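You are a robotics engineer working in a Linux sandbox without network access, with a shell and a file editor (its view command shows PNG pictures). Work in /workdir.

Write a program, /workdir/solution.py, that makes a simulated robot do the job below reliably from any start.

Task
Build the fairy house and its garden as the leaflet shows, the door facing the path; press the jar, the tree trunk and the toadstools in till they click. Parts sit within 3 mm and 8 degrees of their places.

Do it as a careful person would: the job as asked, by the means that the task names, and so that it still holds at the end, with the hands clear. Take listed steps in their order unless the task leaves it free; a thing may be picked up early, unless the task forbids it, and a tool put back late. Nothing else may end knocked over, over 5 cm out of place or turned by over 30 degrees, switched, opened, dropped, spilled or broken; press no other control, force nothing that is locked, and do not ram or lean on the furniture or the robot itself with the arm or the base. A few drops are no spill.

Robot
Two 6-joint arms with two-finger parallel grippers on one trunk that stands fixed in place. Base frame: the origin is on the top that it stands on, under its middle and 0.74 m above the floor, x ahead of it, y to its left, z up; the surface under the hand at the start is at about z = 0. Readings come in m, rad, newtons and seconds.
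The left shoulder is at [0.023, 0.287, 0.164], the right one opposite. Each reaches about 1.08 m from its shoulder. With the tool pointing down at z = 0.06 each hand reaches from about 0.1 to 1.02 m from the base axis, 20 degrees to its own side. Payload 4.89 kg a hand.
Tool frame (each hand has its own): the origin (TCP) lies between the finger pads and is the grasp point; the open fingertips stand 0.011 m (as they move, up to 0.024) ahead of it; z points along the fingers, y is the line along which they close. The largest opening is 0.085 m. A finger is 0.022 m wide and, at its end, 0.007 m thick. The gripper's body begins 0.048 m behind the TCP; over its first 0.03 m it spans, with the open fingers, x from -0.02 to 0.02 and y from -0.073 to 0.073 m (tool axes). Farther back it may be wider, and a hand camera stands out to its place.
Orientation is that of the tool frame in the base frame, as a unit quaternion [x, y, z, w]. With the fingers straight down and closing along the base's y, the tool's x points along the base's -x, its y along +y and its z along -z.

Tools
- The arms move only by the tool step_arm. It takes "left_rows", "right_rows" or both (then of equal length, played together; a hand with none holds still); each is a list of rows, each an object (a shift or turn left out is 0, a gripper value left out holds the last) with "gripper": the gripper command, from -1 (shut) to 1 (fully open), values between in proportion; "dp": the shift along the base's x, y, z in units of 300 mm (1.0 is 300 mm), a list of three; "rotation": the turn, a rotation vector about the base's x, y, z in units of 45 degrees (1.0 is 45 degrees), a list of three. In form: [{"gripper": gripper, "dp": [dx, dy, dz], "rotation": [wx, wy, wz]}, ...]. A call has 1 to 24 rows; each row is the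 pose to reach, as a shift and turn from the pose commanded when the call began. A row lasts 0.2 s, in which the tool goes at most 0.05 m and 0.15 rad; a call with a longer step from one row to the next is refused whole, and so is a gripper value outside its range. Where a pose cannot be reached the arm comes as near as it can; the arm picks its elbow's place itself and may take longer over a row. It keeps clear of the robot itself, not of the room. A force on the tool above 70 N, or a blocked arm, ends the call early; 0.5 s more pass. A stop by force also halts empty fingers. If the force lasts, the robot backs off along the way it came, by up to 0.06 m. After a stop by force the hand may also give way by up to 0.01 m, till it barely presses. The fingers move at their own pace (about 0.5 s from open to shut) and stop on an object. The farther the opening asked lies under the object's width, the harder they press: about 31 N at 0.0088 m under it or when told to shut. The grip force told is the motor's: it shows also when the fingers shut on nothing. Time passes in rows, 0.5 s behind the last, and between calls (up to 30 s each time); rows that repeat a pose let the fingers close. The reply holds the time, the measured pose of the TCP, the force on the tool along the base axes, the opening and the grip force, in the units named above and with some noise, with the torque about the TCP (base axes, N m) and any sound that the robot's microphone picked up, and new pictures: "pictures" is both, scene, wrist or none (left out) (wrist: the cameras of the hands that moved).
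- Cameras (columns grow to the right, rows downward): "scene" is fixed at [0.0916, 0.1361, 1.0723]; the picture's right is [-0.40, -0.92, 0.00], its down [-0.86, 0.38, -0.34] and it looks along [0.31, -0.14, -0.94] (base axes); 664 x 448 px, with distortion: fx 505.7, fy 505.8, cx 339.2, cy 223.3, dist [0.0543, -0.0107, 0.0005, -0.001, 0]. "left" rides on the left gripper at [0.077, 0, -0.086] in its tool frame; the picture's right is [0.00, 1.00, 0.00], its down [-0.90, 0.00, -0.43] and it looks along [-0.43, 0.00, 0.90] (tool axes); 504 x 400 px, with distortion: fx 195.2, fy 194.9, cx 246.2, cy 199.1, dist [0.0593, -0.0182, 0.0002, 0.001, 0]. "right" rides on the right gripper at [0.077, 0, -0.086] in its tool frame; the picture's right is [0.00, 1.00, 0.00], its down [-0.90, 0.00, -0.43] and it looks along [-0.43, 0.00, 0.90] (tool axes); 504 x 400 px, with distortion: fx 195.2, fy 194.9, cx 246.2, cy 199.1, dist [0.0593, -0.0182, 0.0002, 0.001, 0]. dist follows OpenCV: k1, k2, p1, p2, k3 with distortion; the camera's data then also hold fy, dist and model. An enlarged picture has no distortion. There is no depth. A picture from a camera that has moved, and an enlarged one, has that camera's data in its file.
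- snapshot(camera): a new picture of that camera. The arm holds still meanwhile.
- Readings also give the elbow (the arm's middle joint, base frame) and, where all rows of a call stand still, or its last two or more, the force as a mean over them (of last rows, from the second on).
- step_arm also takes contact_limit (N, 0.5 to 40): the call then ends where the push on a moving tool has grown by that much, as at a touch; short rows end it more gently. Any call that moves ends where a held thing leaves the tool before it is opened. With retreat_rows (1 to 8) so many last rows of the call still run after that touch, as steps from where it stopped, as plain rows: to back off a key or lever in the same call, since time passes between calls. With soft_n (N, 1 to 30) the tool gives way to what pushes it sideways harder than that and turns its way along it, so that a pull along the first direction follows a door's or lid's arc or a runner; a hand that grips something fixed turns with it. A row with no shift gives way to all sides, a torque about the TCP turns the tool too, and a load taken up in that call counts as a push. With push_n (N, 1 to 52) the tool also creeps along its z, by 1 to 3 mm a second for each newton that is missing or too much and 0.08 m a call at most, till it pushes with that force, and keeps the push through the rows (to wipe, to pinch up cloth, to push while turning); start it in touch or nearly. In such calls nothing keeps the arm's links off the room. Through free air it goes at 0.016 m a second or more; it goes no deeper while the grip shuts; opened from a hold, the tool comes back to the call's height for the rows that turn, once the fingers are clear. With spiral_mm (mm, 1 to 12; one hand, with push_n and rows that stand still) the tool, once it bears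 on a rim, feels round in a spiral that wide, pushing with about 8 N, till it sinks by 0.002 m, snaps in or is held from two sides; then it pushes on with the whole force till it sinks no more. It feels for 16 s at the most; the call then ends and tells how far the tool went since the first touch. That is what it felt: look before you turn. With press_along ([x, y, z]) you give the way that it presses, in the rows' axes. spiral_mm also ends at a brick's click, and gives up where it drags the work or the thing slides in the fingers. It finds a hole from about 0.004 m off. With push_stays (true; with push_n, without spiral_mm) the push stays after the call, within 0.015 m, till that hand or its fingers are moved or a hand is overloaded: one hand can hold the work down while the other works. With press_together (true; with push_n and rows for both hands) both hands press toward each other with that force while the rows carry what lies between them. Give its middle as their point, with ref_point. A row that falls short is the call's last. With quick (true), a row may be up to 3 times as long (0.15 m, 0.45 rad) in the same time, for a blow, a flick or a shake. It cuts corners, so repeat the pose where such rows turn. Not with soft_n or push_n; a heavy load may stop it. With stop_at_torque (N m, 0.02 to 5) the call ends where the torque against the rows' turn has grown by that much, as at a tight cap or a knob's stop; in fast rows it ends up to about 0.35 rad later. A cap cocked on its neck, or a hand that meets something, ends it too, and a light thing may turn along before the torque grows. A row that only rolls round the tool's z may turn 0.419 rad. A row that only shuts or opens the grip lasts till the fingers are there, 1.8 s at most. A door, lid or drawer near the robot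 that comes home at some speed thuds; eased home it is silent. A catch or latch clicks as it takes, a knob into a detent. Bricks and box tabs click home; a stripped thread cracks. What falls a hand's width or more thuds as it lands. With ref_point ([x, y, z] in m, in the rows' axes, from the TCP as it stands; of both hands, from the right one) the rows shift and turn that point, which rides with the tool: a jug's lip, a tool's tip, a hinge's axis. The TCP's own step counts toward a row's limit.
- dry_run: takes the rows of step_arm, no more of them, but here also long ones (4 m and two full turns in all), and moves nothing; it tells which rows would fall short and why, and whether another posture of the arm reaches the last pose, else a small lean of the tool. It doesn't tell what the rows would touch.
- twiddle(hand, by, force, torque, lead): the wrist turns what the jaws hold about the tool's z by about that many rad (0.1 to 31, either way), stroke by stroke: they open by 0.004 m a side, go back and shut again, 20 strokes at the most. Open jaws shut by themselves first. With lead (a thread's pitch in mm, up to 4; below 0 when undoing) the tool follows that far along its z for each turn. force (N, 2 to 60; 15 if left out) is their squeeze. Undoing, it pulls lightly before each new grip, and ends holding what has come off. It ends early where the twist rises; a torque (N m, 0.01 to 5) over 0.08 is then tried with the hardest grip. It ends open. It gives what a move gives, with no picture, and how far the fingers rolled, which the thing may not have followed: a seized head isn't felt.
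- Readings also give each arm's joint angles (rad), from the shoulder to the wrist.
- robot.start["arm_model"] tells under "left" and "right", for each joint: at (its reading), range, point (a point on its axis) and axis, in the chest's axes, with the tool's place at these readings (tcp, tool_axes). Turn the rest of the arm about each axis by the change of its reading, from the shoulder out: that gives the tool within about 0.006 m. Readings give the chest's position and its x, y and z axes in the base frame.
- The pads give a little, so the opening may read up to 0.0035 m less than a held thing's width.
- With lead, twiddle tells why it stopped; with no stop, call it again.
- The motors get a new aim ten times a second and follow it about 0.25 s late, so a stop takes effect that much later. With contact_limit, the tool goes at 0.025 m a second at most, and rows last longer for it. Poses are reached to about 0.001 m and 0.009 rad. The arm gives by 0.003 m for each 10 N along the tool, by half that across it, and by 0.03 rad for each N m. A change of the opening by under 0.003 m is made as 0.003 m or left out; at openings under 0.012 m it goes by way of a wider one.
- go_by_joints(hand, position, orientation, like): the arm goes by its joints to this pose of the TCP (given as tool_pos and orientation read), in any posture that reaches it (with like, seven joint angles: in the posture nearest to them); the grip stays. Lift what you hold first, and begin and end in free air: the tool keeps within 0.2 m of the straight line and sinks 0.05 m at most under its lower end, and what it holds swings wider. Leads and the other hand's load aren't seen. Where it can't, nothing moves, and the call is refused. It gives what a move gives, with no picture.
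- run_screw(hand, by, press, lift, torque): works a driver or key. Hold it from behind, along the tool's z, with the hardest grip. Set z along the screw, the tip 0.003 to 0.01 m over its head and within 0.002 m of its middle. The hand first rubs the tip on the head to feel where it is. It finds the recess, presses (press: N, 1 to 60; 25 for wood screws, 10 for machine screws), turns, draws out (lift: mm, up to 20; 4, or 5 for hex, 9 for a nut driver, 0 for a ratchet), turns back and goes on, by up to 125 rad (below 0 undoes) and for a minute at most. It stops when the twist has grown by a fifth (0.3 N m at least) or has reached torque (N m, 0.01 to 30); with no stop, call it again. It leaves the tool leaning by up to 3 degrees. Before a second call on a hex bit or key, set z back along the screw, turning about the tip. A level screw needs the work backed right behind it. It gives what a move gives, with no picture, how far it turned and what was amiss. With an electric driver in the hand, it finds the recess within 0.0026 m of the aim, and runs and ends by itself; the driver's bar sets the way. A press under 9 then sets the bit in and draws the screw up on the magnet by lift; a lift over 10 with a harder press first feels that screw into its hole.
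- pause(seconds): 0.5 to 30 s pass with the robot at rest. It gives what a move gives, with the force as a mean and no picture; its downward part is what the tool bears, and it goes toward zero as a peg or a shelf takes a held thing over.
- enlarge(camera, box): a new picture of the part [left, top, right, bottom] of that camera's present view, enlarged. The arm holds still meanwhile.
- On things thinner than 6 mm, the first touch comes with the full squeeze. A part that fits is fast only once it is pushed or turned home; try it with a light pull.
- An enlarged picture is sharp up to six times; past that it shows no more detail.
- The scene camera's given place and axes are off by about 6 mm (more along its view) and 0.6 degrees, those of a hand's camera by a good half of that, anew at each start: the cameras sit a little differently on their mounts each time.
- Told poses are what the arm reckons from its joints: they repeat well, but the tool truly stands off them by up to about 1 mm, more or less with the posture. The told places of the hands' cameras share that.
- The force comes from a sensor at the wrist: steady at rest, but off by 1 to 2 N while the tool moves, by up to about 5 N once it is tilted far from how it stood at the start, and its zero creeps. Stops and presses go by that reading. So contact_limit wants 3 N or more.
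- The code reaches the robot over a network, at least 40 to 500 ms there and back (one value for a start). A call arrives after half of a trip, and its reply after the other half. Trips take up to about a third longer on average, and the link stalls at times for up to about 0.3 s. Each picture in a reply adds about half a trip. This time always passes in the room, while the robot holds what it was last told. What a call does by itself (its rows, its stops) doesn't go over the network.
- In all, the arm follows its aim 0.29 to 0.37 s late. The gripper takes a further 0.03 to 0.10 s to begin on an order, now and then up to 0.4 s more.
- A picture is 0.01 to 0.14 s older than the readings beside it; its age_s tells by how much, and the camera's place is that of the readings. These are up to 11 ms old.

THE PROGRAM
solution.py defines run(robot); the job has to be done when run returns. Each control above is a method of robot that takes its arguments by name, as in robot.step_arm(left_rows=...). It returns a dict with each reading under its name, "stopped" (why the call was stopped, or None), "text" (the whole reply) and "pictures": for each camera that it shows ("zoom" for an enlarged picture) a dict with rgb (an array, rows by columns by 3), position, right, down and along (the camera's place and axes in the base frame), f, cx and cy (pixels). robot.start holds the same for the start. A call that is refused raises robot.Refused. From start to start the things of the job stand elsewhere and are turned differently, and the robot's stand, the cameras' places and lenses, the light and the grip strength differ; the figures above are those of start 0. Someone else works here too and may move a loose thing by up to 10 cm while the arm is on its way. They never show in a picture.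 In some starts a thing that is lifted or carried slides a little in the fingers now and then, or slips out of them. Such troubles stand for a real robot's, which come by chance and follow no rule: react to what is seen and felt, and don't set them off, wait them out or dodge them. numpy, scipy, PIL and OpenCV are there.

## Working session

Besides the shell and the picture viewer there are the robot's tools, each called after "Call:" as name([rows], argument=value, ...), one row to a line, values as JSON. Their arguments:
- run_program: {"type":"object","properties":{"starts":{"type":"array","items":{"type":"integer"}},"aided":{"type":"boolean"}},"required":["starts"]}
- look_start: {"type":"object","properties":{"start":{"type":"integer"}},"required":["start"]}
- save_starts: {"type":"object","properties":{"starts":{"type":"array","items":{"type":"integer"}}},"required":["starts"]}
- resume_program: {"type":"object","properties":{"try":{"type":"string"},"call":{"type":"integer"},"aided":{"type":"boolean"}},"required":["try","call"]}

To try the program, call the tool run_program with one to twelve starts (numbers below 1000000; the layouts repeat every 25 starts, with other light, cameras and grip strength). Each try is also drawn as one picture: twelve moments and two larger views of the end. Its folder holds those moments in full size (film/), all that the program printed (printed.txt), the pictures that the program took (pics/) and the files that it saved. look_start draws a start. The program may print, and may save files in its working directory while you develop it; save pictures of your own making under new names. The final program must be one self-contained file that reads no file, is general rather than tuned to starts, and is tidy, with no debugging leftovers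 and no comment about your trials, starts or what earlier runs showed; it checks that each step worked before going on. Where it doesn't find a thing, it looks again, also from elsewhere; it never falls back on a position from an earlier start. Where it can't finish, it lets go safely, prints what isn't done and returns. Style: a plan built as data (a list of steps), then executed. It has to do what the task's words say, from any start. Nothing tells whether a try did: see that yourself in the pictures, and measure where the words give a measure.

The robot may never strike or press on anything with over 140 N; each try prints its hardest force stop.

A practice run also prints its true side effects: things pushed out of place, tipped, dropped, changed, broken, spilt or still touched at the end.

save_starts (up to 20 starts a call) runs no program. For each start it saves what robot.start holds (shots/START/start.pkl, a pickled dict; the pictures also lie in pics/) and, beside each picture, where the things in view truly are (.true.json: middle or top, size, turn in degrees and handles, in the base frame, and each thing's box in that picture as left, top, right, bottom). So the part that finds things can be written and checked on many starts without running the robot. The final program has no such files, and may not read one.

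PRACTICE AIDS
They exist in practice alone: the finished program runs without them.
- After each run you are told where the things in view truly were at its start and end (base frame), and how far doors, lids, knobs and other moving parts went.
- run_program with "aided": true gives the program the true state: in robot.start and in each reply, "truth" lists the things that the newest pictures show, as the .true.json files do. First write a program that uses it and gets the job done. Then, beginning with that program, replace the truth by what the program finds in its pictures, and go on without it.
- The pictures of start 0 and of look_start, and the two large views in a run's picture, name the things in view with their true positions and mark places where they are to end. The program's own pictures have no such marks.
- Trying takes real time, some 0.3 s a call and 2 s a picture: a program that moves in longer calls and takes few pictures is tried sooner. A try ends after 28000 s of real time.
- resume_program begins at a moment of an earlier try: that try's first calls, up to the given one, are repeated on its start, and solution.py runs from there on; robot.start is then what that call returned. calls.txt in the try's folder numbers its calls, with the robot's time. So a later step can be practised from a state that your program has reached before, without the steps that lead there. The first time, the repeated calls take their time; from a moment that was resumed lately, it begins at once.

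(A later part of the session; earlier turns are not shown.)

```bash
cd /workdir; cat src/80_handle.py src/90_plan.py
```

```text
# ---------------------------------------------------------------- picking up, putting down and pressing

LIGHT_PUSH, FIRM_PUSH, CLICK_PUSH = 9, 17, 40       # newtons
DOWN, ON_THE_RIM = 0.003, 0.007                     # heights above its seat up to which a part is down, or in its hole
EMPTY = 0.003                                       # fingers that shut farther hold nothing


def slid(thing, grip, other):
    """How far a part's points lie apart between two grips."""
    return norm(moved(inv(grip), thing.points) - moved(inv(other), thing.points), axis=1).max()


class Hands:
    """Handles one part at a time.  A grip is the tool's pose in the frame of the part."""

    def __init__(self, finder):
        self.finder, self.arms, self.room = finder, finder.arms, finder.room
        self.grip = None
        self.bias = None            # corrects a grip as the hand's camera sees it

    def approach(self, hand, tool, opening):
        """Sets the fingers and brings the hand to hover over a pose."""
        self.arms.take(hand)
        self.arms.grip(hand, opening)
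        self.arms.go(hand, self.room.hover(hand, tool, opening))

    def line_up(self, hand, tool):
        self.arms.straight(hand, raised(tool, self.arms.tool(hand)[2, 3]))

    def rise(self, hand):
        tool = self.arms.tool(hand)
        self.arms.straight(hand, self.room.hover(hand, tool, self.arms.opening(hand), self.arms.load), 0.012)

    def hold(self, thing, grip):
        self.room.held, self.grip, thing.pose, thing.built = thing, grip, None, False
        self.arms.load = moved(inv(grip), thing.points[::max(1, len(thing.points) // 250)])

    def let_go(self, hand, opening):
        thing, pose = self.room.held, self.arms.tool(hand) @ inv(self.grip)
        self.arms.grip(hand, opening)
        thing.pose, self.room.held, self.arms.load = pose, None, None
        self.rise(hand)

    def still_holds(self, hand):
        """Feels whether the part is still between the fingers, and notes it as lost if it is not."""
        self.arms.grip(hand, 0)
        if self.arms.opening(hand) < EMPTY:
            self.room.held.lost_at, self.room.held, self.arms.load = self.arms.tool(hand)[:3, 3] * (1, 1, 0), None, None
        return self.room.held is not None

    def get_clear(self):
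        """After a setback: puts down what the hand may still hold, right where it is, and lifts the hand."""
        hand = self.arms.active
        if self.room.held and self.still_holds(hand):
            tool = self.arms.tool(hand)
            self.arms.lower(hand, shift(z=-moved(tool, self.arms.load)[:, 2].min()) @ tool)
            self.let_go(hand, self.arms.opening(hand) + 0.008)
        elif hand:
            self.rise(hand)

    def pick_up(self, thing, move):
        hand, family = move.hand, move.family
        self.approach(hand, thing.pose @ move.grip, move.pick_opening)
        self.finder.track(thing, hand, thing.centre, thing.radius + 0.015)
        self.line_up(hand, thing.pose @ move.grip)
        if self.arms.lower(hand, thing.pose @ move.grip) > 0.002:
            raise Setback(f"the fingers met something on their way to the {thing.name}")
        self.arms.grip(hand, 0)
        width = self.arms.opening(hand)
        if not (family.width - 0.005 < width < family.width + 0.0025 if family.exact else width > EMPTY):
            self.arms.grip(hand, move.pick_opening)
            raise Setback(f"the fingers closed to {width / MM:.0f} mm on the {thing.name}, which is not as planned")
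        self.hold(thing, inv(thing.pose) @ self.arms.tool(hand))
        self.bias = np.eye(4) if family.exact else None
        if family.exact:
            with suppress(Setback):
                seen = self.finder.in_hand(thing, hand, self.grip)
                self.hold(thing, seen if slid(thing, seen, self.grip) > 0.0045 else self.grip)
                self.bias = self.grip @ inv(seen)

    def transfer(self, thing, move, step):
        """Carries out a move.  `step` is the step of the plan, if the move ends in the part's seat."""
        hand, start = move.hand, thing.pose
        self.pick_up(thing, move)
        try:
            self.rise(hand)
            self.seat(thing, move, step) if step else self.set_down(thing, move, move.end)
        except Setback:
            if self.still_holds(hand):
                self.bias = None
                self.set_down(thing, move, start)
                self.let_go(hand, move.pick_opening)
            raise
        self.let_go(hand, move.put_opening)

    def bring(self, thing, move, end):
        """Hovers with a part over a pose, and looks whether it has slid in the fingers."""
        for _ in range(3):
            self.arms.go(move.hand, self.room.hover(move.hand, end @ self.grip, move.put_opening, self.arms.load))
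            if self.arms.opening(move.hand) < EMPTY:
                raise Setback(f"the {thing.name} has slipped out of the fingers")
            seen = self.grip if self.bias is None else self.bias @ self.finder.in_hand(thing, move.hand, self.grip)
            slide = slid(thing, seen, self.grip)
            self.hold(thing, seen if slide > 0.0012 else self.grip)
            if slide < 0.003:
                break

    def set_down(self, thing, move, end):
        self.bring(thing, move, end)
        self.line_up(move.hand, end @ self.grip)
        self.arms.lower(move.hand, shift(z=-0.001) @ end @ self.grip)

    def seat(self, thing, move, step):
        """Takes the part in the hand to its seat and puts it in."""
        hand, slab, host = move.hand, self.room.slab, self.room.things[step.host]
        on_slab = inv(slab.pose) @ move.end
        for _ in range(3):
            self.bring(thing, move, slab.pose @ on_slab)
            held = [replace(thing, pose=self.arms.tool(hand) @ inv(self.grip))]
            radius = 0.09 if host is slab else host.radius + 0.015
            self.finder.track(host, hand, (slab.pose @ on_slab)[:3, 3], radius, held)
            end = slab.pose @ on_slab
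            end[:2, 3] = end[:2, 3] if host is slab else host.top[:2]
            target = end @ self.grip
            if not self.room.finger_room(hand, shift(z=0.003) @ target[None], move.family.width, spare=0)[0]:
                raise Setback(f"the {thing.name} has slid too far for its seat")
            self.line_up(hand, target)
            if self.insert(thing, hand, target, step.clicks):
                return
            self.rise(hand)
        raise Setback(f"the {thing.name} does not go into its seat")

    def insert(self, thing, hand, target, clicks):
        """Lowers a part into its hole, feeling for it if need be, and tells whether it went in."""
        arms, clicks_before = self.arms, self.arms.clicks

        def short():
            return arms.above(hand, target) if arms.clicks == clicks_before else 0.0

        if arms.lower(hand, shift(z=-0.001) @ target) > DOWN:
            arms.press(hand, LIGHT_PUSH, short())
        if short() > ON_THE_RIM:
            arms.feel_for_hole(hand)
        if short() > (ON_THE_RIM if clicks else DOWN):
            arms.press(hand, FIRM_PUSH, short())
        if clicks and arms.clicks == clicks_before and short() < ON_THE_RIM:
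            arms.press(hand, CLICK_PUSH, short() + 0.003)
        thing.clicked = clicks and arms.clicks > clicks_before
        return short() < ON_THE_RIM

    def press_home(self, thing):
        """Presses on top of a part with the shut fingertips."""
        tools = np.array([shift(*thing.top) @ tool_facing(yaw, pitch) @ shift(z=-fingertip(0))
                          for pitch in (0, -15, 15) for yaw in sorted(range(-180, 180, 15), key=abs)])
        for hand in sorted(PARKED, key=lambda hand: hand != self.arms.active):
            for tool in tools[self.room.finger_room(hand, shift(z=-0.008) @ tools, 0, thing) > 0][:1]:
                self.approach(hand, tool, 0)
                if self.arms.lower(hand, shift(z=-0.002) @ tool) > ON_THE_RIM:
                    raise Setback(f"the fingers met something on their way to the {thing.name}")
                self.arms.press(hand, CLICK_PUSH, 0.012)
                thing.clicked = True
                return self.rise(hand)
        raise Setback(f"the fingers cannot press on the {thing.name}")


# ---------------------------------------------------------------- the plan

# A step: the part, its seat on the slab (millimetres, degrees), what it sits on, and whether it clicks in.
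Step = namedtuple("Step", "name kind at height yaw host clicks", defaults=(0, "slab", False))
PLAN = [
    Step("candle", "candle", RING, 28.5),
    Step("jar", "jar", RING, 22, clicks=True),
    Step("yellow toadstool", "yellow toadstool", STOOL_SEATS[0], 11, clicks=True),
    Step("front red toadstool", "red toadstool", STOOL_SEATS[1], 11, clicks=True),
    Step("back red toadstool", "red toadstool", STOOL_SEATS[2], 11, clicks=True),
    Step("tree trunk", "trunk", TRUNK_SEAT, 11, clicks=True),
    Step("tree crown", "crown", TRUNK_SEAT, 62, host="tree trunk"),
    Step("bird", "bird", TRUNK_SEAT, 89, host="tree crown"),
    Step("roof", "roof", RING, 92, host="jar"),
    Step("chimney pot", "pot", RING, 131, host="roof"),
    Step("left side fence", "fence", (-107, -14), 11, 90),
    Step("left front fence", "fence", (-72, -68), 11),
    Step("right front fence", "fence", (72, -68), 11),
    Step("right side fence", "fence", (107, -14), 11, 90),
    Step("arch", "arch", (0, -68), 11),
]
SAME_TURNS = {"jar": (0,), "bird": (0,), "fence": (0, 180), "arch": (0, 180)}
NEAR_ENOUGH, STRAIGHT_ENOUGH = 0.003, 8
ATTEMPTS = 12


class Builder:
    def __init__(self, robot):
        supports = [Thing("slab", "slab"), Thing("leaflet", "leaflet"), Thing("left board", "board"), Thing("right board", "board")]
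        self.room = Room(supports + [Thing(step.name, step.kind) for step in PLAN])
        self.arms = Arms(robot, self.room)
        self.finder = Finder(Eyes(robot, self.arms))
        self.planner, self.hands = Planner(self.arms), Hands(self.finder)

    def seats(self, step):
        seat = self.room.slab.pose @ shift(*np.r_[step.at, step.height] * MM) @ turn("z", step.yaw)
        return [seat @ turn("z", yaw) for yaw in SAME_TURNS.get(step.kind, ANY_TURN)]

    def misfit(self, step):
        """How a part stands off its seat: the shift of its middle, and the angle."""
        thing, seats = self.room.things[step.name], self.seats(step)
        turned = min(np.degrees(norm(gap(seat, thing.pose)[1])) for seat in seats)
        off = turned if step.kind in SAME_TURNS else angle(thing.pose[:3, 2], UP)
        return thing.centre - moved(seats[0], thing.middle)[0], off if thing.facing_known else 180

    def advance(self, step, strictness):
        """Looks at a part and does the next thing that it needs; tells whether it was found in its seat."""
        thing = self.room.things[step.name]
        self.finder.locate(thing)
        offset, turned = self.misfit(step)
        if norm(offset) < strictness * NEAR_ENOUGH and turned < strictness * STRAIGHT_ENOUGH and thing.clicked == step.clicks:
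            thing.built = True
        elif step.clicks and norm(offset[:2]) < NEAR_ENOUGH and abs(offset[2]) < 0.011 and turned < STRAIGHT_ENOUGH:
            self.hands.press_home(thing)
        else:
            thing.clicked = False
            seats = self.seats(step)
            move = self.planner.plan(thing, seats if thing.facing_known else self.planner.rests(thing, [np.eye(4)]))
            into_seat = norm(move.end[:3, 3] - seats[0][:3, 3]) < max(SHORT_DROPS) + MM
            self.hands.transfer(thing, move, step if into_seat else None)
        return thing.built

    def build(self, step):
        self.room.things[step.name].built, self.planner.whim = False, 0.0
        for attempt in range(ATTEMPTS):
            try:
                if self.advance(step, 0.75 if attempt < 4 else 1):
                    return
            except Setback as setback:
                print(f"{step.name}: {setback}; trying again")
                self.planner.whim += 0.4
                self.recover(step)
        raise Setback(f"the {step.name} could not be put in its place")

    def recover(self, step):
        """Gets the hand clear and checks what else may have moved."""
        thing = self.room.things[step.name]
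        with suppress(Setback):
            self.hands.get_clear()
            self.arms.park()
            self.finder.check_slab()
            self.finder.look_round(thing.lost_at if thing.pose is None else thing.centre)

    def prepare(self):
        self.arms.clear_the_table()
        for attempts_left in (2, 1, 0):
            try:
                return self.finder.map_the_table()
            except Setback:
                if not attempts_left:
                    raise

    def inspect(self):
        """The steps whose parts no longer seem to sit in their places."""
        views = self.finder.check_slab()
        parts = [(step, self.room.things[step.name]) for step in PLAN if step.kind != "candle"]
        return [step for step, part in parts if agreement(part, part.pose, views, self.room.known(part)) < LIKELY]


def run(robot):
    builder = Builder(robot)
    try:
        builder.prepare()
        for step in PLAN:
            builder.build(step)
        for step in builder.inspect():
            builder.build(step)
        print("The fairy house and its garden are built.")
    except Setback as setback:
        print(f"Stopped: {setback}. Not done:", ", ".join(part.name for part in builder.room.parts if not part.built))
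    with suppress(Setback):
        builder.hands.get_clear()
        builder.arms.park()
```

```bash
cd /workdir; cat src/20_arm.py src/30_room.py src/40_motion.py
```

```text
# ---------------------------------------------------------------- arms and grippers

SHOULDER = np.array([0.06, -0.42, 0.164])      # of the right arm; the left arm is its mirror image
UPPER_ARM, FOREARM, WRIST_SIDE, WRIST_STEP, WRIST_TO_TCP = 0.425, 0.392, 0.134, 0.1, 0.242
JOINT_RANGES = np.array([(-2.05, 2.05), (-1.55, 1.9), (0.3, 2.84), (-1.1, 4.7), (0.3, 2.84), (-3.0, 3.0)])
MIRROR = {"right": np.diag([1.0, 1, 1, 1]), "left": np.diag([1.0, -1, 1, 1])}
OTHER = {"right": "left", "left": "right"}
WIDEST = 0.085
CAMERA = shift(0.077, 0, -0.0855) @ turn("y", -25.65) @ turn("z", 90)

# Balls (x, y, z, radius) round the parts of an arm; the heel is the forearm's end beyond the first wrist joint.
Body = namedtuple("Body", "root elbow links heel hand")


def arm_plane(swing):
    """The forward and the sideways direction of the plane in which the arm bends."""
    cos, sin = np.cos(swing), np.sin(swing)
    return np.stack([cos, sin, 0 * cos], -1), np.stack([-sin, cos, 0 * cos], -1)


def joints_for(hand, tools, spare=0.0):
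    """The joint angles for tool poses; not-a-number where a pose takes a joint to within `spare` of its end."""
    tools = MIRROR[hand] @ tools @ MIRROR[hand]
    x, z = tools[..., :3, 0], tools[..., :3, 2]
    wrist = tools[..., :3, 3] - WRIST_TO_TCP * z - SHOULDER
    with np.errstate(invalid="ignore"):
        out = norm(wrist[..., :2], axis=-1)
        swing = np.arctan2(wrist[..., 1], wrist[..., 0]) - np.arcsin(WRIST_SIDE / np.where(out > 0.16, out, np.nan))
        ahead, side = arm_plane(swing)
        lean = np.arctan2(-np.sum(z * ahead, -1), -z[..., 2])
        step = np.cos(lean)[..., None] * ahead - np.sin(lean)[..., None] * UP
        reach = wrist - WRIST_STEP * step
        far, high = np.sum(reach * ahead, -1), reach[..., 2]
        elbow = np.arccos((far ** 2 + high ** 2 - UPPER_ARM ** 2 - FOREARM ** 2) / (2 * UPPER_ARM * FOREARM))
        lift = np.arctan2(far, high) - np.arctan2(FOREARM * np.sin(elbow), UPPER_ARM + FOREARM * np.cos(elbow))
        roll = np.arctan2(np.sum(x * np.cross(step, z), -1), -np.sum(x * step, -1))
        joints = np.stack([swing, lift, elbow, lift + elbow - lean, np.arccos(np.sum(z * side, -1)), roll], -1)
    within = ((joints >= JOINT_RANGES[:, 0] + spare) & (joints <= JOINT_RANGES[:, 1] - spare)).all(axis=-1)
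    return np.where(within[..., None], joints, np.nan)


def posture(hand, joints):
    """The tool poses and the arm's body for some sets of joint angles."""
    swing, lift, elbow, bend, sway, roll = joints.T[..., None]
    ahead, side = arm_plane(swing[:, 0])
    upper = np.sin(lift) * ahead + np.cos(lift) * UP
    fore = np.sin(lift + elbow) * ahead + np.cos(lift + elbow) * UP
    lean = lift + elbow - bend
    step = np.cos(lean) * ahead - np.sin(lean) * UP
    z = np.cos(sway) * side - np.sin(sway) * (np.cos(lean) * UP + np.sin(lean) * ahead)
    x = np.sin(roll) * np.cross(step, z) - np.cos(roll) * step
    y = np.cross(z, x)
    base = SHOULDER + 0 * z
    knee = base + UPPER_ARM * upper + FOREARM * fore
    wrist = knee + WRIST_SIDE * side + WRIST_STEP * step
    tcp = wrist + WRIST_TO_TCP * z
    tools = np.tile(np.eye(4), (len(z), 1, 1))
    tools[:, :3] = np.stack([x, y, z, tcp], -1)

    def balls(*rods):
        chain = [np.c_[a + t * (b - a), np.full(len(z), r)] for a, b, r, n in rods for t in np.linspace(0, 1, n)]
        return np.stack(chain, axis=1) @ MIRROR[hand]

    return MIRROR[hand] @ tools @ MIRROR[hand], Body(
        root=balls((base - 0.13 * UP, base + 0.02 * UP, 0.06, 5),
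                   (base + 0.038 * side, base + 0.158 * side, 0.06, 4),
                   (base + 0.138 * side, base + 0.138 * side + UPPER_ARM * upper, 0.05, 14)),
        elbow=balls((knee - FOREARM * fore, knee - 0.27 * fore, 0.045, 4)),
        links=balls((knee - 0.23 * fore, knee - 0.03 * fore, 0.042, 6),
                    (knee - 0.013 * side, knee + 0.127 * side, 0.04, 5),
                    (wrist - 0.11 * step, wrist + 0.01 * step, 0.04, 4),
                    (wrist - 0.02 * z, tcp - 0.14 * z, 0.04, 4)),
        heel=balls((knee + 0.025 * fore, knee, 0.06, 1)),
        hand=balls((tcp - 0.115 * z, tcp - 0.09 * z, 0.04, 2),
                   (tcp - 0.07 * z - 0.055 * y, tcp - 0.07 * z + 0.055 * y, 0.02, 4),
                   (tcp - 0.05 * y, tcp + 0.05 * y, 0.015, 4),
                   (tcp + 0.08 * x - 0.093 * z, tcp, 0.025, 1)))


def apart(balls, others):
    """The least distance between two sets of balls."""
    between = norm(balls[..., :, None, :3] - others[..., None, :, :3], axis=-1)
    return (between - balls[..., :, None, 3] - others[..., None, :, 3]).min(axis=(-1, -2))


def fingertip(opening):
    """How far the fingertips stand ahead of the TCP."""
    return float(np.sqrt(0.0571 ** 2 - (opening / 2 - 0.005) ** 2)) - 0.0321


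def skin(xs, ys, zs, pitch):
    """Points on the faces of a box, and on those of its mirror image on the other finger's side."""
    axes = [np.linspace(a, b, int(np.ceil(abs(b - a) / pitch)) + 1) for a, b in (xs, ys, zs)]
    points = np.array(list(product(*axes)))
    points = points[((points == points.min(axis=0)) | (points == points.max(axis=0))).any(axis=1)]
    return [points, points * (1, -1, 1)]


Gripper = namedtuple("Gripper", "fingers body pieces")


@lru_cache(maxsize=None)
def gripper(opening):
    """Points on the fingers and on the rest of the hand, and the pieces that its own camera sees."""
    inner, tip = opening / 2, fingertip(opening)
    fingers = (skin((-0.011, 0.011), (inner, inner + 0.0075), (tip - 0.006, tip), 0.004)
               + skin((-0.011, 0.011), (inner, inner + 0.015), (tip - 0.038, tip - 0.008), 0.005))
    links = (skin((-0.016, 0.016), (inner, inner + 0.03), (tip - 0.055, tip - 0.042), 0.01)
             + skin((-0.02, 0.02), (0.0, 0.04 + opening / 2.6), (-0.08, -0.045), 0.012))
    camera = skin((0.062, 0.094), (0.0, 0.022), (-0.112, -0.078), 0.012)
    barrel = [np.c_[0.038 * circle(20), np.full(20, z)] for z in np.arange(-0.15, -0.06, 0.012)]
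    return Gripper(np.vstack(fingers), np.vstack(links + camera + barrel), [Piece("hand", p) for p in fingers + links])


# ---------------------------------------------------------------- what the arms must keep clear of

CELL, MAP_CORNER, MAP_SIZE = 0.002, np.array([-0.3, -0.9]), (600, 950)
NEAREST_WALL, WALL_BEHIND_LEAFLET, SIDE_WALL = 0.685, 0.225, -0.69
SHELF_DEPTH, SHELF_HEIGHT = 0.235, 0.585
ABOVE_LEAFLET, ABOVE_PARTS = 0.28, 0.115
CAMERA_POLE = np.array([(x, 0.0, z, 0.06) for x in (-0.03, 0.02) for z in np.arange(0, 1.0, 0.06)])
FINGER_ROOM = (0.002, 0.004, 0.006, 0.010)
SPARE = 0.006                                   # the arm stays only where it has this much more room than it needs
UNDERSIDE = np.array([direction(a, lean) for a in range(0, 360, 45) for lean in (90, 135)] + [-UP])


class Relief:
    """A height map of the given things.  Whatever stays above it can also rise straight up."""

    def __init__(self, things):
        self.heights = np.zeros(MAP_SIZE, np.float32)
        self.grown = {0: self.heights}
        for thing in things:
            for piece in thing.pieces:
                if piece.faces is None:
                    self.add(piece, thing.pose)

    def add(self, piece, pose):
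        corners = (moved(pose, piece.points)[:, :2] - MAP_CORNER) / CELL
        low = np.clip(np.floor(corners.min(axis=0)), 0, MAP_SIZE).astype(int)
        high = np.clip(np.ceil(corners.max(axis=0)) + 1, 0, MAP_SIZE).astype(int)
        window = slice(low[0], high[0]), slice(low[1], high[1])
        planes = piece.planes @ inv(pose)
        room = -(np.moveaxis(np.mgrid[window], 0, -1) * CELL + MAP_CORNER) @ planes[:, :2].T - planes[:, 3]
        upper = planes[:, 2] > 1e-6
        top = (room[..., upper] / planes[upper, 2]).min(axis=-1)
        bottom = (room[..., ~upper] / np.minimum(planes[~upper, 2], -1e-6)).max(axis=-1)
        self.heights[window] = np.maximum(self.heights[window], np.where(bottom <= top, top, 0))

    def at(self, points, margin=0.0):
        """The greatest height within a margin of each point."""
        cells = round(margin / CELL)
        if cells not in self.grown:
            disc = np.hypot(*np.mgrid[-cells:cells + 1, -cells:cells + 1]) <= cells + 0.45
            self.grown[cells] = cv2.dilate(self.heights, disc.astype(np.uint8))
        index = np.clip(np.rint((points[..., :2] - MAP_CORNER) / CELL).astype(int), 0, np.subtract(MAP_SIZE, 1))
        return self.grown[cells][index[..., 0], index[..., 1]]

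    def below(self, points, margin, height):
        """Whether each set of points keeps a margin to the sides and a height above everything."""
        return (points[..., 2] >= self.at(points, margin) + height).all(axis=-1)


class Room:
    """The things whose places are known, the walls, and the robot itself."""

    def __init__(self, things):
        self.things = {thing.name: thing for thing in things}
        self.parts = [thing for thing in things if thing.kind not in SUPPORTS]
        self.slab, self.leaflet = self.things["slab"], self.things["leaflet"]
        self.held = None
        self.resting_arm = {}
        self.reliefs = {}

    def known(self, but=None):
        return [thing for thing in self.things.values() if thing.pose is not None and thing is not but]

    def missing(self):
        return [part for part in self.parts if part.pose is None and part is not self.held]

    def relief_of(self, things):
        key = b"".join(thing.pose.tobytes() for thing in things)
        if key not in self.reliefs:
            self.reliefs = dict(list(self.reliefs.items())[-2:])
            self.reliefs[key] = Relief(things)
        return self.reliefs[key]

    def relief(self, but=None):
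        return self.relief_of(self.known(but))

    def ground(self):
        return self.relief_of([thing for thing in self.known() if thing.kind in SUPPORTS])

    def reachable(self, hand, tools, spare=0.0):
        """Whether the arm can take each tool pose, clear of the robot, the walls, the shelf and the things."""
        joints = joints_for(hand, tools, 8 * spare)
        free = ~np.isnan(joints[:, 0])
        if free.any():
            body = posture(hand, joints[free])[1]
            wall = NEAREST_WALL if self.leaflet.pose is None else self.leaflet.pose[0, 3] + WALL_BEHIND_LEAFLET
            x, y, z, radius = np.moveaxis(np.hstack(body) + (0, 0, 0, spare), -1, 0)
            shelf = (x + radius > wall - SHELF_DEPTH) & (z + radius > SHELF_HEIGHT)
            good = ~(shelf | (x + radius > wall - 0.02) | (y - radius < SIDE_WALL)).any(axis=1)
            good &= apart(np.hstack([body.links, body.hand]), body.root) > 0.034 + spare
            good &= apart(np.hstack(body[1:]), np.vstack([CAMERA_POLE, self.resting_arm[OTHER[hand]]])) > 0.034 + spare
            low = np.hstack([body.elbow, body.links, body.heel])[:, :, None]
            under = (low[..., :3] + low[..., 3:] * UNDERSIDE).reshape(len(low), -1, 3)
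            free[free] = good & self.relief().below(under, 0.018 + spare, 0.014 + spare)
        return free

    def finger_room(self, hand, tools, opening, but=None, spare=SPARE):
        """The sideways room that the fingers have in each tool pose; 0 where they cannot come down to it."""
        fingers, body, _ = gripper(round(opening, 3))
        relief = self.relief(but)
        free = ~np.isnan(joints_for(hand, tools)[:, 0])
        free[free] = relief.below(moved(tools[free], fingers), FINGER_ROOM[0], 0.0012)
        free[free] = relief.below(moved(tools[free], body), 0.006, 0.005)
        for lift in (0, 0.04, 0.08):
            free[free] = self.reachable(hand, shift(z=lift) @ tools[free], spare)
        room = np.zeros(len(tools))
        points = moved(tools[free], fingers)
        room[free] = np.max([margin * relief.below(points, margin, 0.0012) for margin in FINGER_ROOM], axis=0)
        return room

    def aloft(self, hand, tools, opening, load=None, spare=0.0):
        """Whether the hand, with the points of what it carries, is well clear of everything in each pose."""
        points = moved(tools, np.vstack(gripper(round(opening, 3))[:2] + (() if load is None else (load,))))
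        floor = ABOVE_LEAFLET if self.leaflet.pose is None else ABOVE_PARTS if self.missing() else 0
        free = self.relief().below(points, 0.016, 0.015) & (points[..., 2].min(axis=-1, initial=1) > floor)
        free[free] = self.reachable(hand, tools[free], spare)
        return free

    def hover(self, hand, tool, opening, load=None):
        """The lowest pose straight above a tool pose in which the hand is well clear of everything."""
        tools = np.array([shift(z=height) @ tool for height in np.arange(0.016, 0.3, 0.004)])
        for tool in tools[self.aloft(hand, tools, opening, load)]:
            return shift(z=0.002) @ tool
        raise Setback("there is no room for the hand above the place")

    def in_sight(self, hand, tools, target, radius):
        """Whether the arms leave the hand's camera a free view of a ball, from each of some reachable tool poses."""
        along = np.linspace(0, 0.9, 10)[:, None]
        cone = target + along * ((tools @ CAMERA)[:, None, :3, 3] - target)
        cone = np.dstack([cone, np.broadcast_to(min(radius, 0.03) * (1 - along), (len(tools), 10, 1))])
        arm = np.hstack(posture(hand, joints_for(hand, tools))[1][:-1])
        return (apart(cone, arm) > 0) & (apart(cone, self.resting_arm[OTHER[hand]]) > 0)

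    def free_spots(self, thing, count):
        """Level places, well apart, where the thing can be put down with the most room round it."""
        relief, middle = self.relief(thing), self.slab.centre
        spots = np.array(list(product(np.arange(0.18, self.leaflet.pose[0, 3], 0.015),
                                      middle[1] + np.arange(-0.36, 0.36, 0.015), [0.0])))
        spots[:, 2] = relief.at(spots)
        radii = np.arange(0.004, 0.11, 0.008)
        rises = relief.at(spots[:, None, None] + radii[:, None, None] * np.c_[circle(48), np.zeros(48)], 0.004)
        rises = rises - spots[:, 2, None, None]
        level = (np.abs(rises[:, radii < thing.radius + 0.01]) < 0.001).all(axis=(1, 2)) & (spots[:, 2] < 0.025)
        crowding = np.clip(rises.max(axis=2) / 0.03, 0, 1) @ (0.004 / radii)
        cost = 3 * crowding + 2 * norm(spots - thing.centre, axis=1) + 2 * norm(spots - middle, axis=1)
        chosen = []
        for spot in spots[level][np.argsort(cost[level])]:
            if len(chosen) < count and all(norm(spot - other) > 0.05 for other in chosen):
                chosen.append(spot)
        return chosen


# ---------------------------------------------------------------- moving the arms

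PARKED = {"left": shift(0.38, 0.58, 0.27) @ tool_facing(0), "right": shift(0.38, -0.52, 0.27) @ tool_facing(0)}
ROW_SHIFT, ROW_TURN, ROWS_A_CALL = 0.04, 0.135, 20
TOUCH = 4.5                 # newtons
GIVE = 0.0003               # how far the arm gives under a push along the tool, per newton


def line(start, end, step=ROW_SHIFT):
    """Evenly spaced poses after `start`, up to `end`."""
    offset, spin = gap(start, end)
    count = int(max(1, np.ceil(norm(offset) / step), np.ceil(norm(spin) / ROW_TURN)))
    origin = shift(*start[:3, 3])
    return np.array([origin @ twist(np.r_[offset, spin] * t) @ inv(origin) @ start
                     for t in np.arange(1, count + 1) / count])


def swing(hand, start, end):
    """Poses after `start`, up to `end`, for an even motion of the joints, if both are within reach."""
    first, last = joints_for(hand, np.array([start, end]))
    if np.isnan(first + last).any():
        return line(start, end)

    def poses(count):
        return posture(hand, np.linspace(first, last, count + 1))[0]

    trial = poses(12)
    longest = max(max(norm(offset) / ROW_SHIFT, norm(spin) / ROW_TURN) for offset, spin in map(gap, trial, trial[1:]))
    return poses(int(np.ceil(max(12 * longest, np.abs(last - first).max() / 0.2, 1))))[1:]


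def raised(pose, height):
    return shift(z=max(0.0, height - pose[2, 3])) @ pose


class Arms:
    """Moves one arm at a time while the other is parked."""

    def __init__(self, robot, room):
        self.robot, self.room = robot, room
        self.reading = robot.start
        self.active, self.stops = None, []
        self.load = None                # points of the part in the active hand, in the tool's frame
        self.idle_force = np.zeros(3)
        self.clicks = 0
        for hand, pose in PARKED.items():
            room.resting_arm[hand] = np.hstack(posture(hand, joints_for(hand, pose[None]))[1])[0]

    def tool(self, hand):
        pose = shift(*self.reading[hand + "_tool_pos"])
        pose[:3, :3] = Rotation.from_quat(self.reading[hand + "_orientation"]).as_matrix()
        return pose

    def opening(self, hand):
        return float(np.clip(self.reading[hand + "_width"], 0, WIDEST))

    def above(self, hand, pose):
        return self.tool(hand)[2, 3] - pose[2, 3]

    def send(self, hand, rows, **options):
        """Runs one call, and tells why it was stopped, if it was."""
        try:
            self.reading = self.robot.step_arm(**{hand + "_rows": rows}, **options)
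        except self.robot.Refused as refusal:
            raise Setback(f"the robot refused a move ({refusal})") from refusal
        self.clicks += any(said.startswith("heard") and ("snap" in said or "click" in said)
                           for said in self.reading["text"].splitlines())
        return self.reading["stopped"]

    def run(self, hand, poses, **options):
        """Goes through some poses, and tells why the arm stopped on the way, if it did."""
        for part in np.array_split(poses, int(np.ceil(len(poses) / ROWS_A_CALL))):
            rows = [{"dp": list(offset / 0.3), "rotation": list(spin / (np.pi / 4))}
                    for offset, spin in (gap(self.tool(hand), pose) for pose in part)]
            if stopped := self.send(hand, rows + rows[-1:], **options):
                return stopped
            if norm(gap(self.tool(hand), part[-1])[0]) > 0.008:
                raise Setback("the arm fell short of its aim")
        return None

    def follow(self, hand, poses):
        """Moves through free air."""
        if stopped := self.run(hand, poses):
            raise Setback(stopped)

    def straight(self, hand, pose, step=ROW_SHIFT):
        self.follow(hand, line(self.tool(hand), pose, step))

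    def lower(self, hand, pose):
        """Goes down to a pose until something is touched, slowly at the end; gives the height still to go."""
        self.idle_force = np.array(self.reading[hand + "_force"])
        near = shift(z=min(0.014, self.above(hand, pose))) @ pose
        self.run(hand, np.r_[line(self.tool(hand), near, 0.005), line(near, pose, 0.002)], contact_limit=TOUCH)
        return self.above(hand, pose)

    def press(self, hand, force, travel):
        """Presses straight down, step by step, up to a force or a travel; after a click only lightly."""
        start, aim, clicks = self.tool(hand)[:3, 3], np.zeros(3), self.clicks
        for _ in range(20):
            felt, gone = self.reading[hand + "_force"] - self.idle_force, self.tool(hand)[:3, 3] - start
            lacking = (force if self.clicks == clicks else min(force, 2 * TOUCH)) - felt[2]
            if lacking < 0 or -gone[2] > travel:
                break
            step = np.r_[np.clip((GIVE * felt[:2] - gone[:2]) / 2, -MM, MM), -min(GIVE * lacking + MM, 0.0025)]
            aim = aim + step
            if self.send(hand, [{"dp": list(step / 0.3)}]):
                return
        self.send(hand, [{"dp": list((self.tool(hand)[:3, 3] - start - aim) / 0.3)}])

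    def feel_for_hole(self, hand):
        self.send(hand, [{}] * 5, push_n=2 * TOUCH, press_along=[0, 0, -1], spiral_mm=4)

    def grip(self, hand, opening):
        if abs(opening - self.opening(hand)) > 0.002:
            self.send(hand, [{"gripper": float(np.clip(2 * opening / WIDEST - 1, -1, 1))}])

    def route(self, hand, start, end):
        """The lowest free way: straight up, across, straight down.  None if there is none."""
        for height in np.arange(min(start[2, 3], end[2, 3]), 0.46, 0.025):
            a, b = raised(start, height), raised(end, height)
            if not self.room.reachable(hand, np.r_[line(start, a), line(end, b)]).all():
                continue
            for across in (line(a, b), swing(hand, a, b)):
                finely = np.concatenate([[a]] + [line(p, q, 0.014) for p, q in zip([a, *across], across)])
                if self.room.aloft(hand, finely, self.opening(hand), self.load if hand == self.active else None).all():
                    legs = [(start, line(start, a)), (a, across), (b, line(b, end))]
                    return [poses for first, poses in legs if not np.allclose(first, poses[-1], atol=3e-4)]
        return None

    def way(self, hand, start, end):
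        """A route, if need be by way of the middle of the arm's reach."""
        if (legs := self.route(hand, start, end)) is not None:
            return legs
        for x, height in product((0.38, 0.3), (0.26, 0.32)):
            between = MIRROR[hand] @ shift(x, -0.16, height) @ tool_facing(0) @ MIRROR[hand]
            halves = self.route(hand, start, between), self.route(hand, between, end)
            if None not in halves:
                return halves[0] + halves[1]
        return None

    def take(self, hand):
        if self.active not in (None, hand):
            self.park()
        self.active = hand

    def go(self, hand, end):
        """Moves to a pose; out of a corner the arm first goes back by its last few stops."""
        self.take(hand)
        here, legs = self.tool(hand), []
        for stop in [here, *self.stops[:4]]:
            if (back := self.route(hand, here, stop)) is not None:
                here, legs = stop, legs + back
                if (onward := self.way(hand, here, end)) is not None:
                    self.stops.insert(0, end)
                    for poses in legs + onward:
                        self.follow(hand, poses)
                    return
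        raise Setback("there is no free way for the arm")

    def park(self):
        if self.active:
            self.go(self.active, PARKED[self.active])
            self.active, self.stops = None, []

    def clear_the_table(self):
        for hand, parked in PARKED.items():
            self.straight(hand, parked)
```

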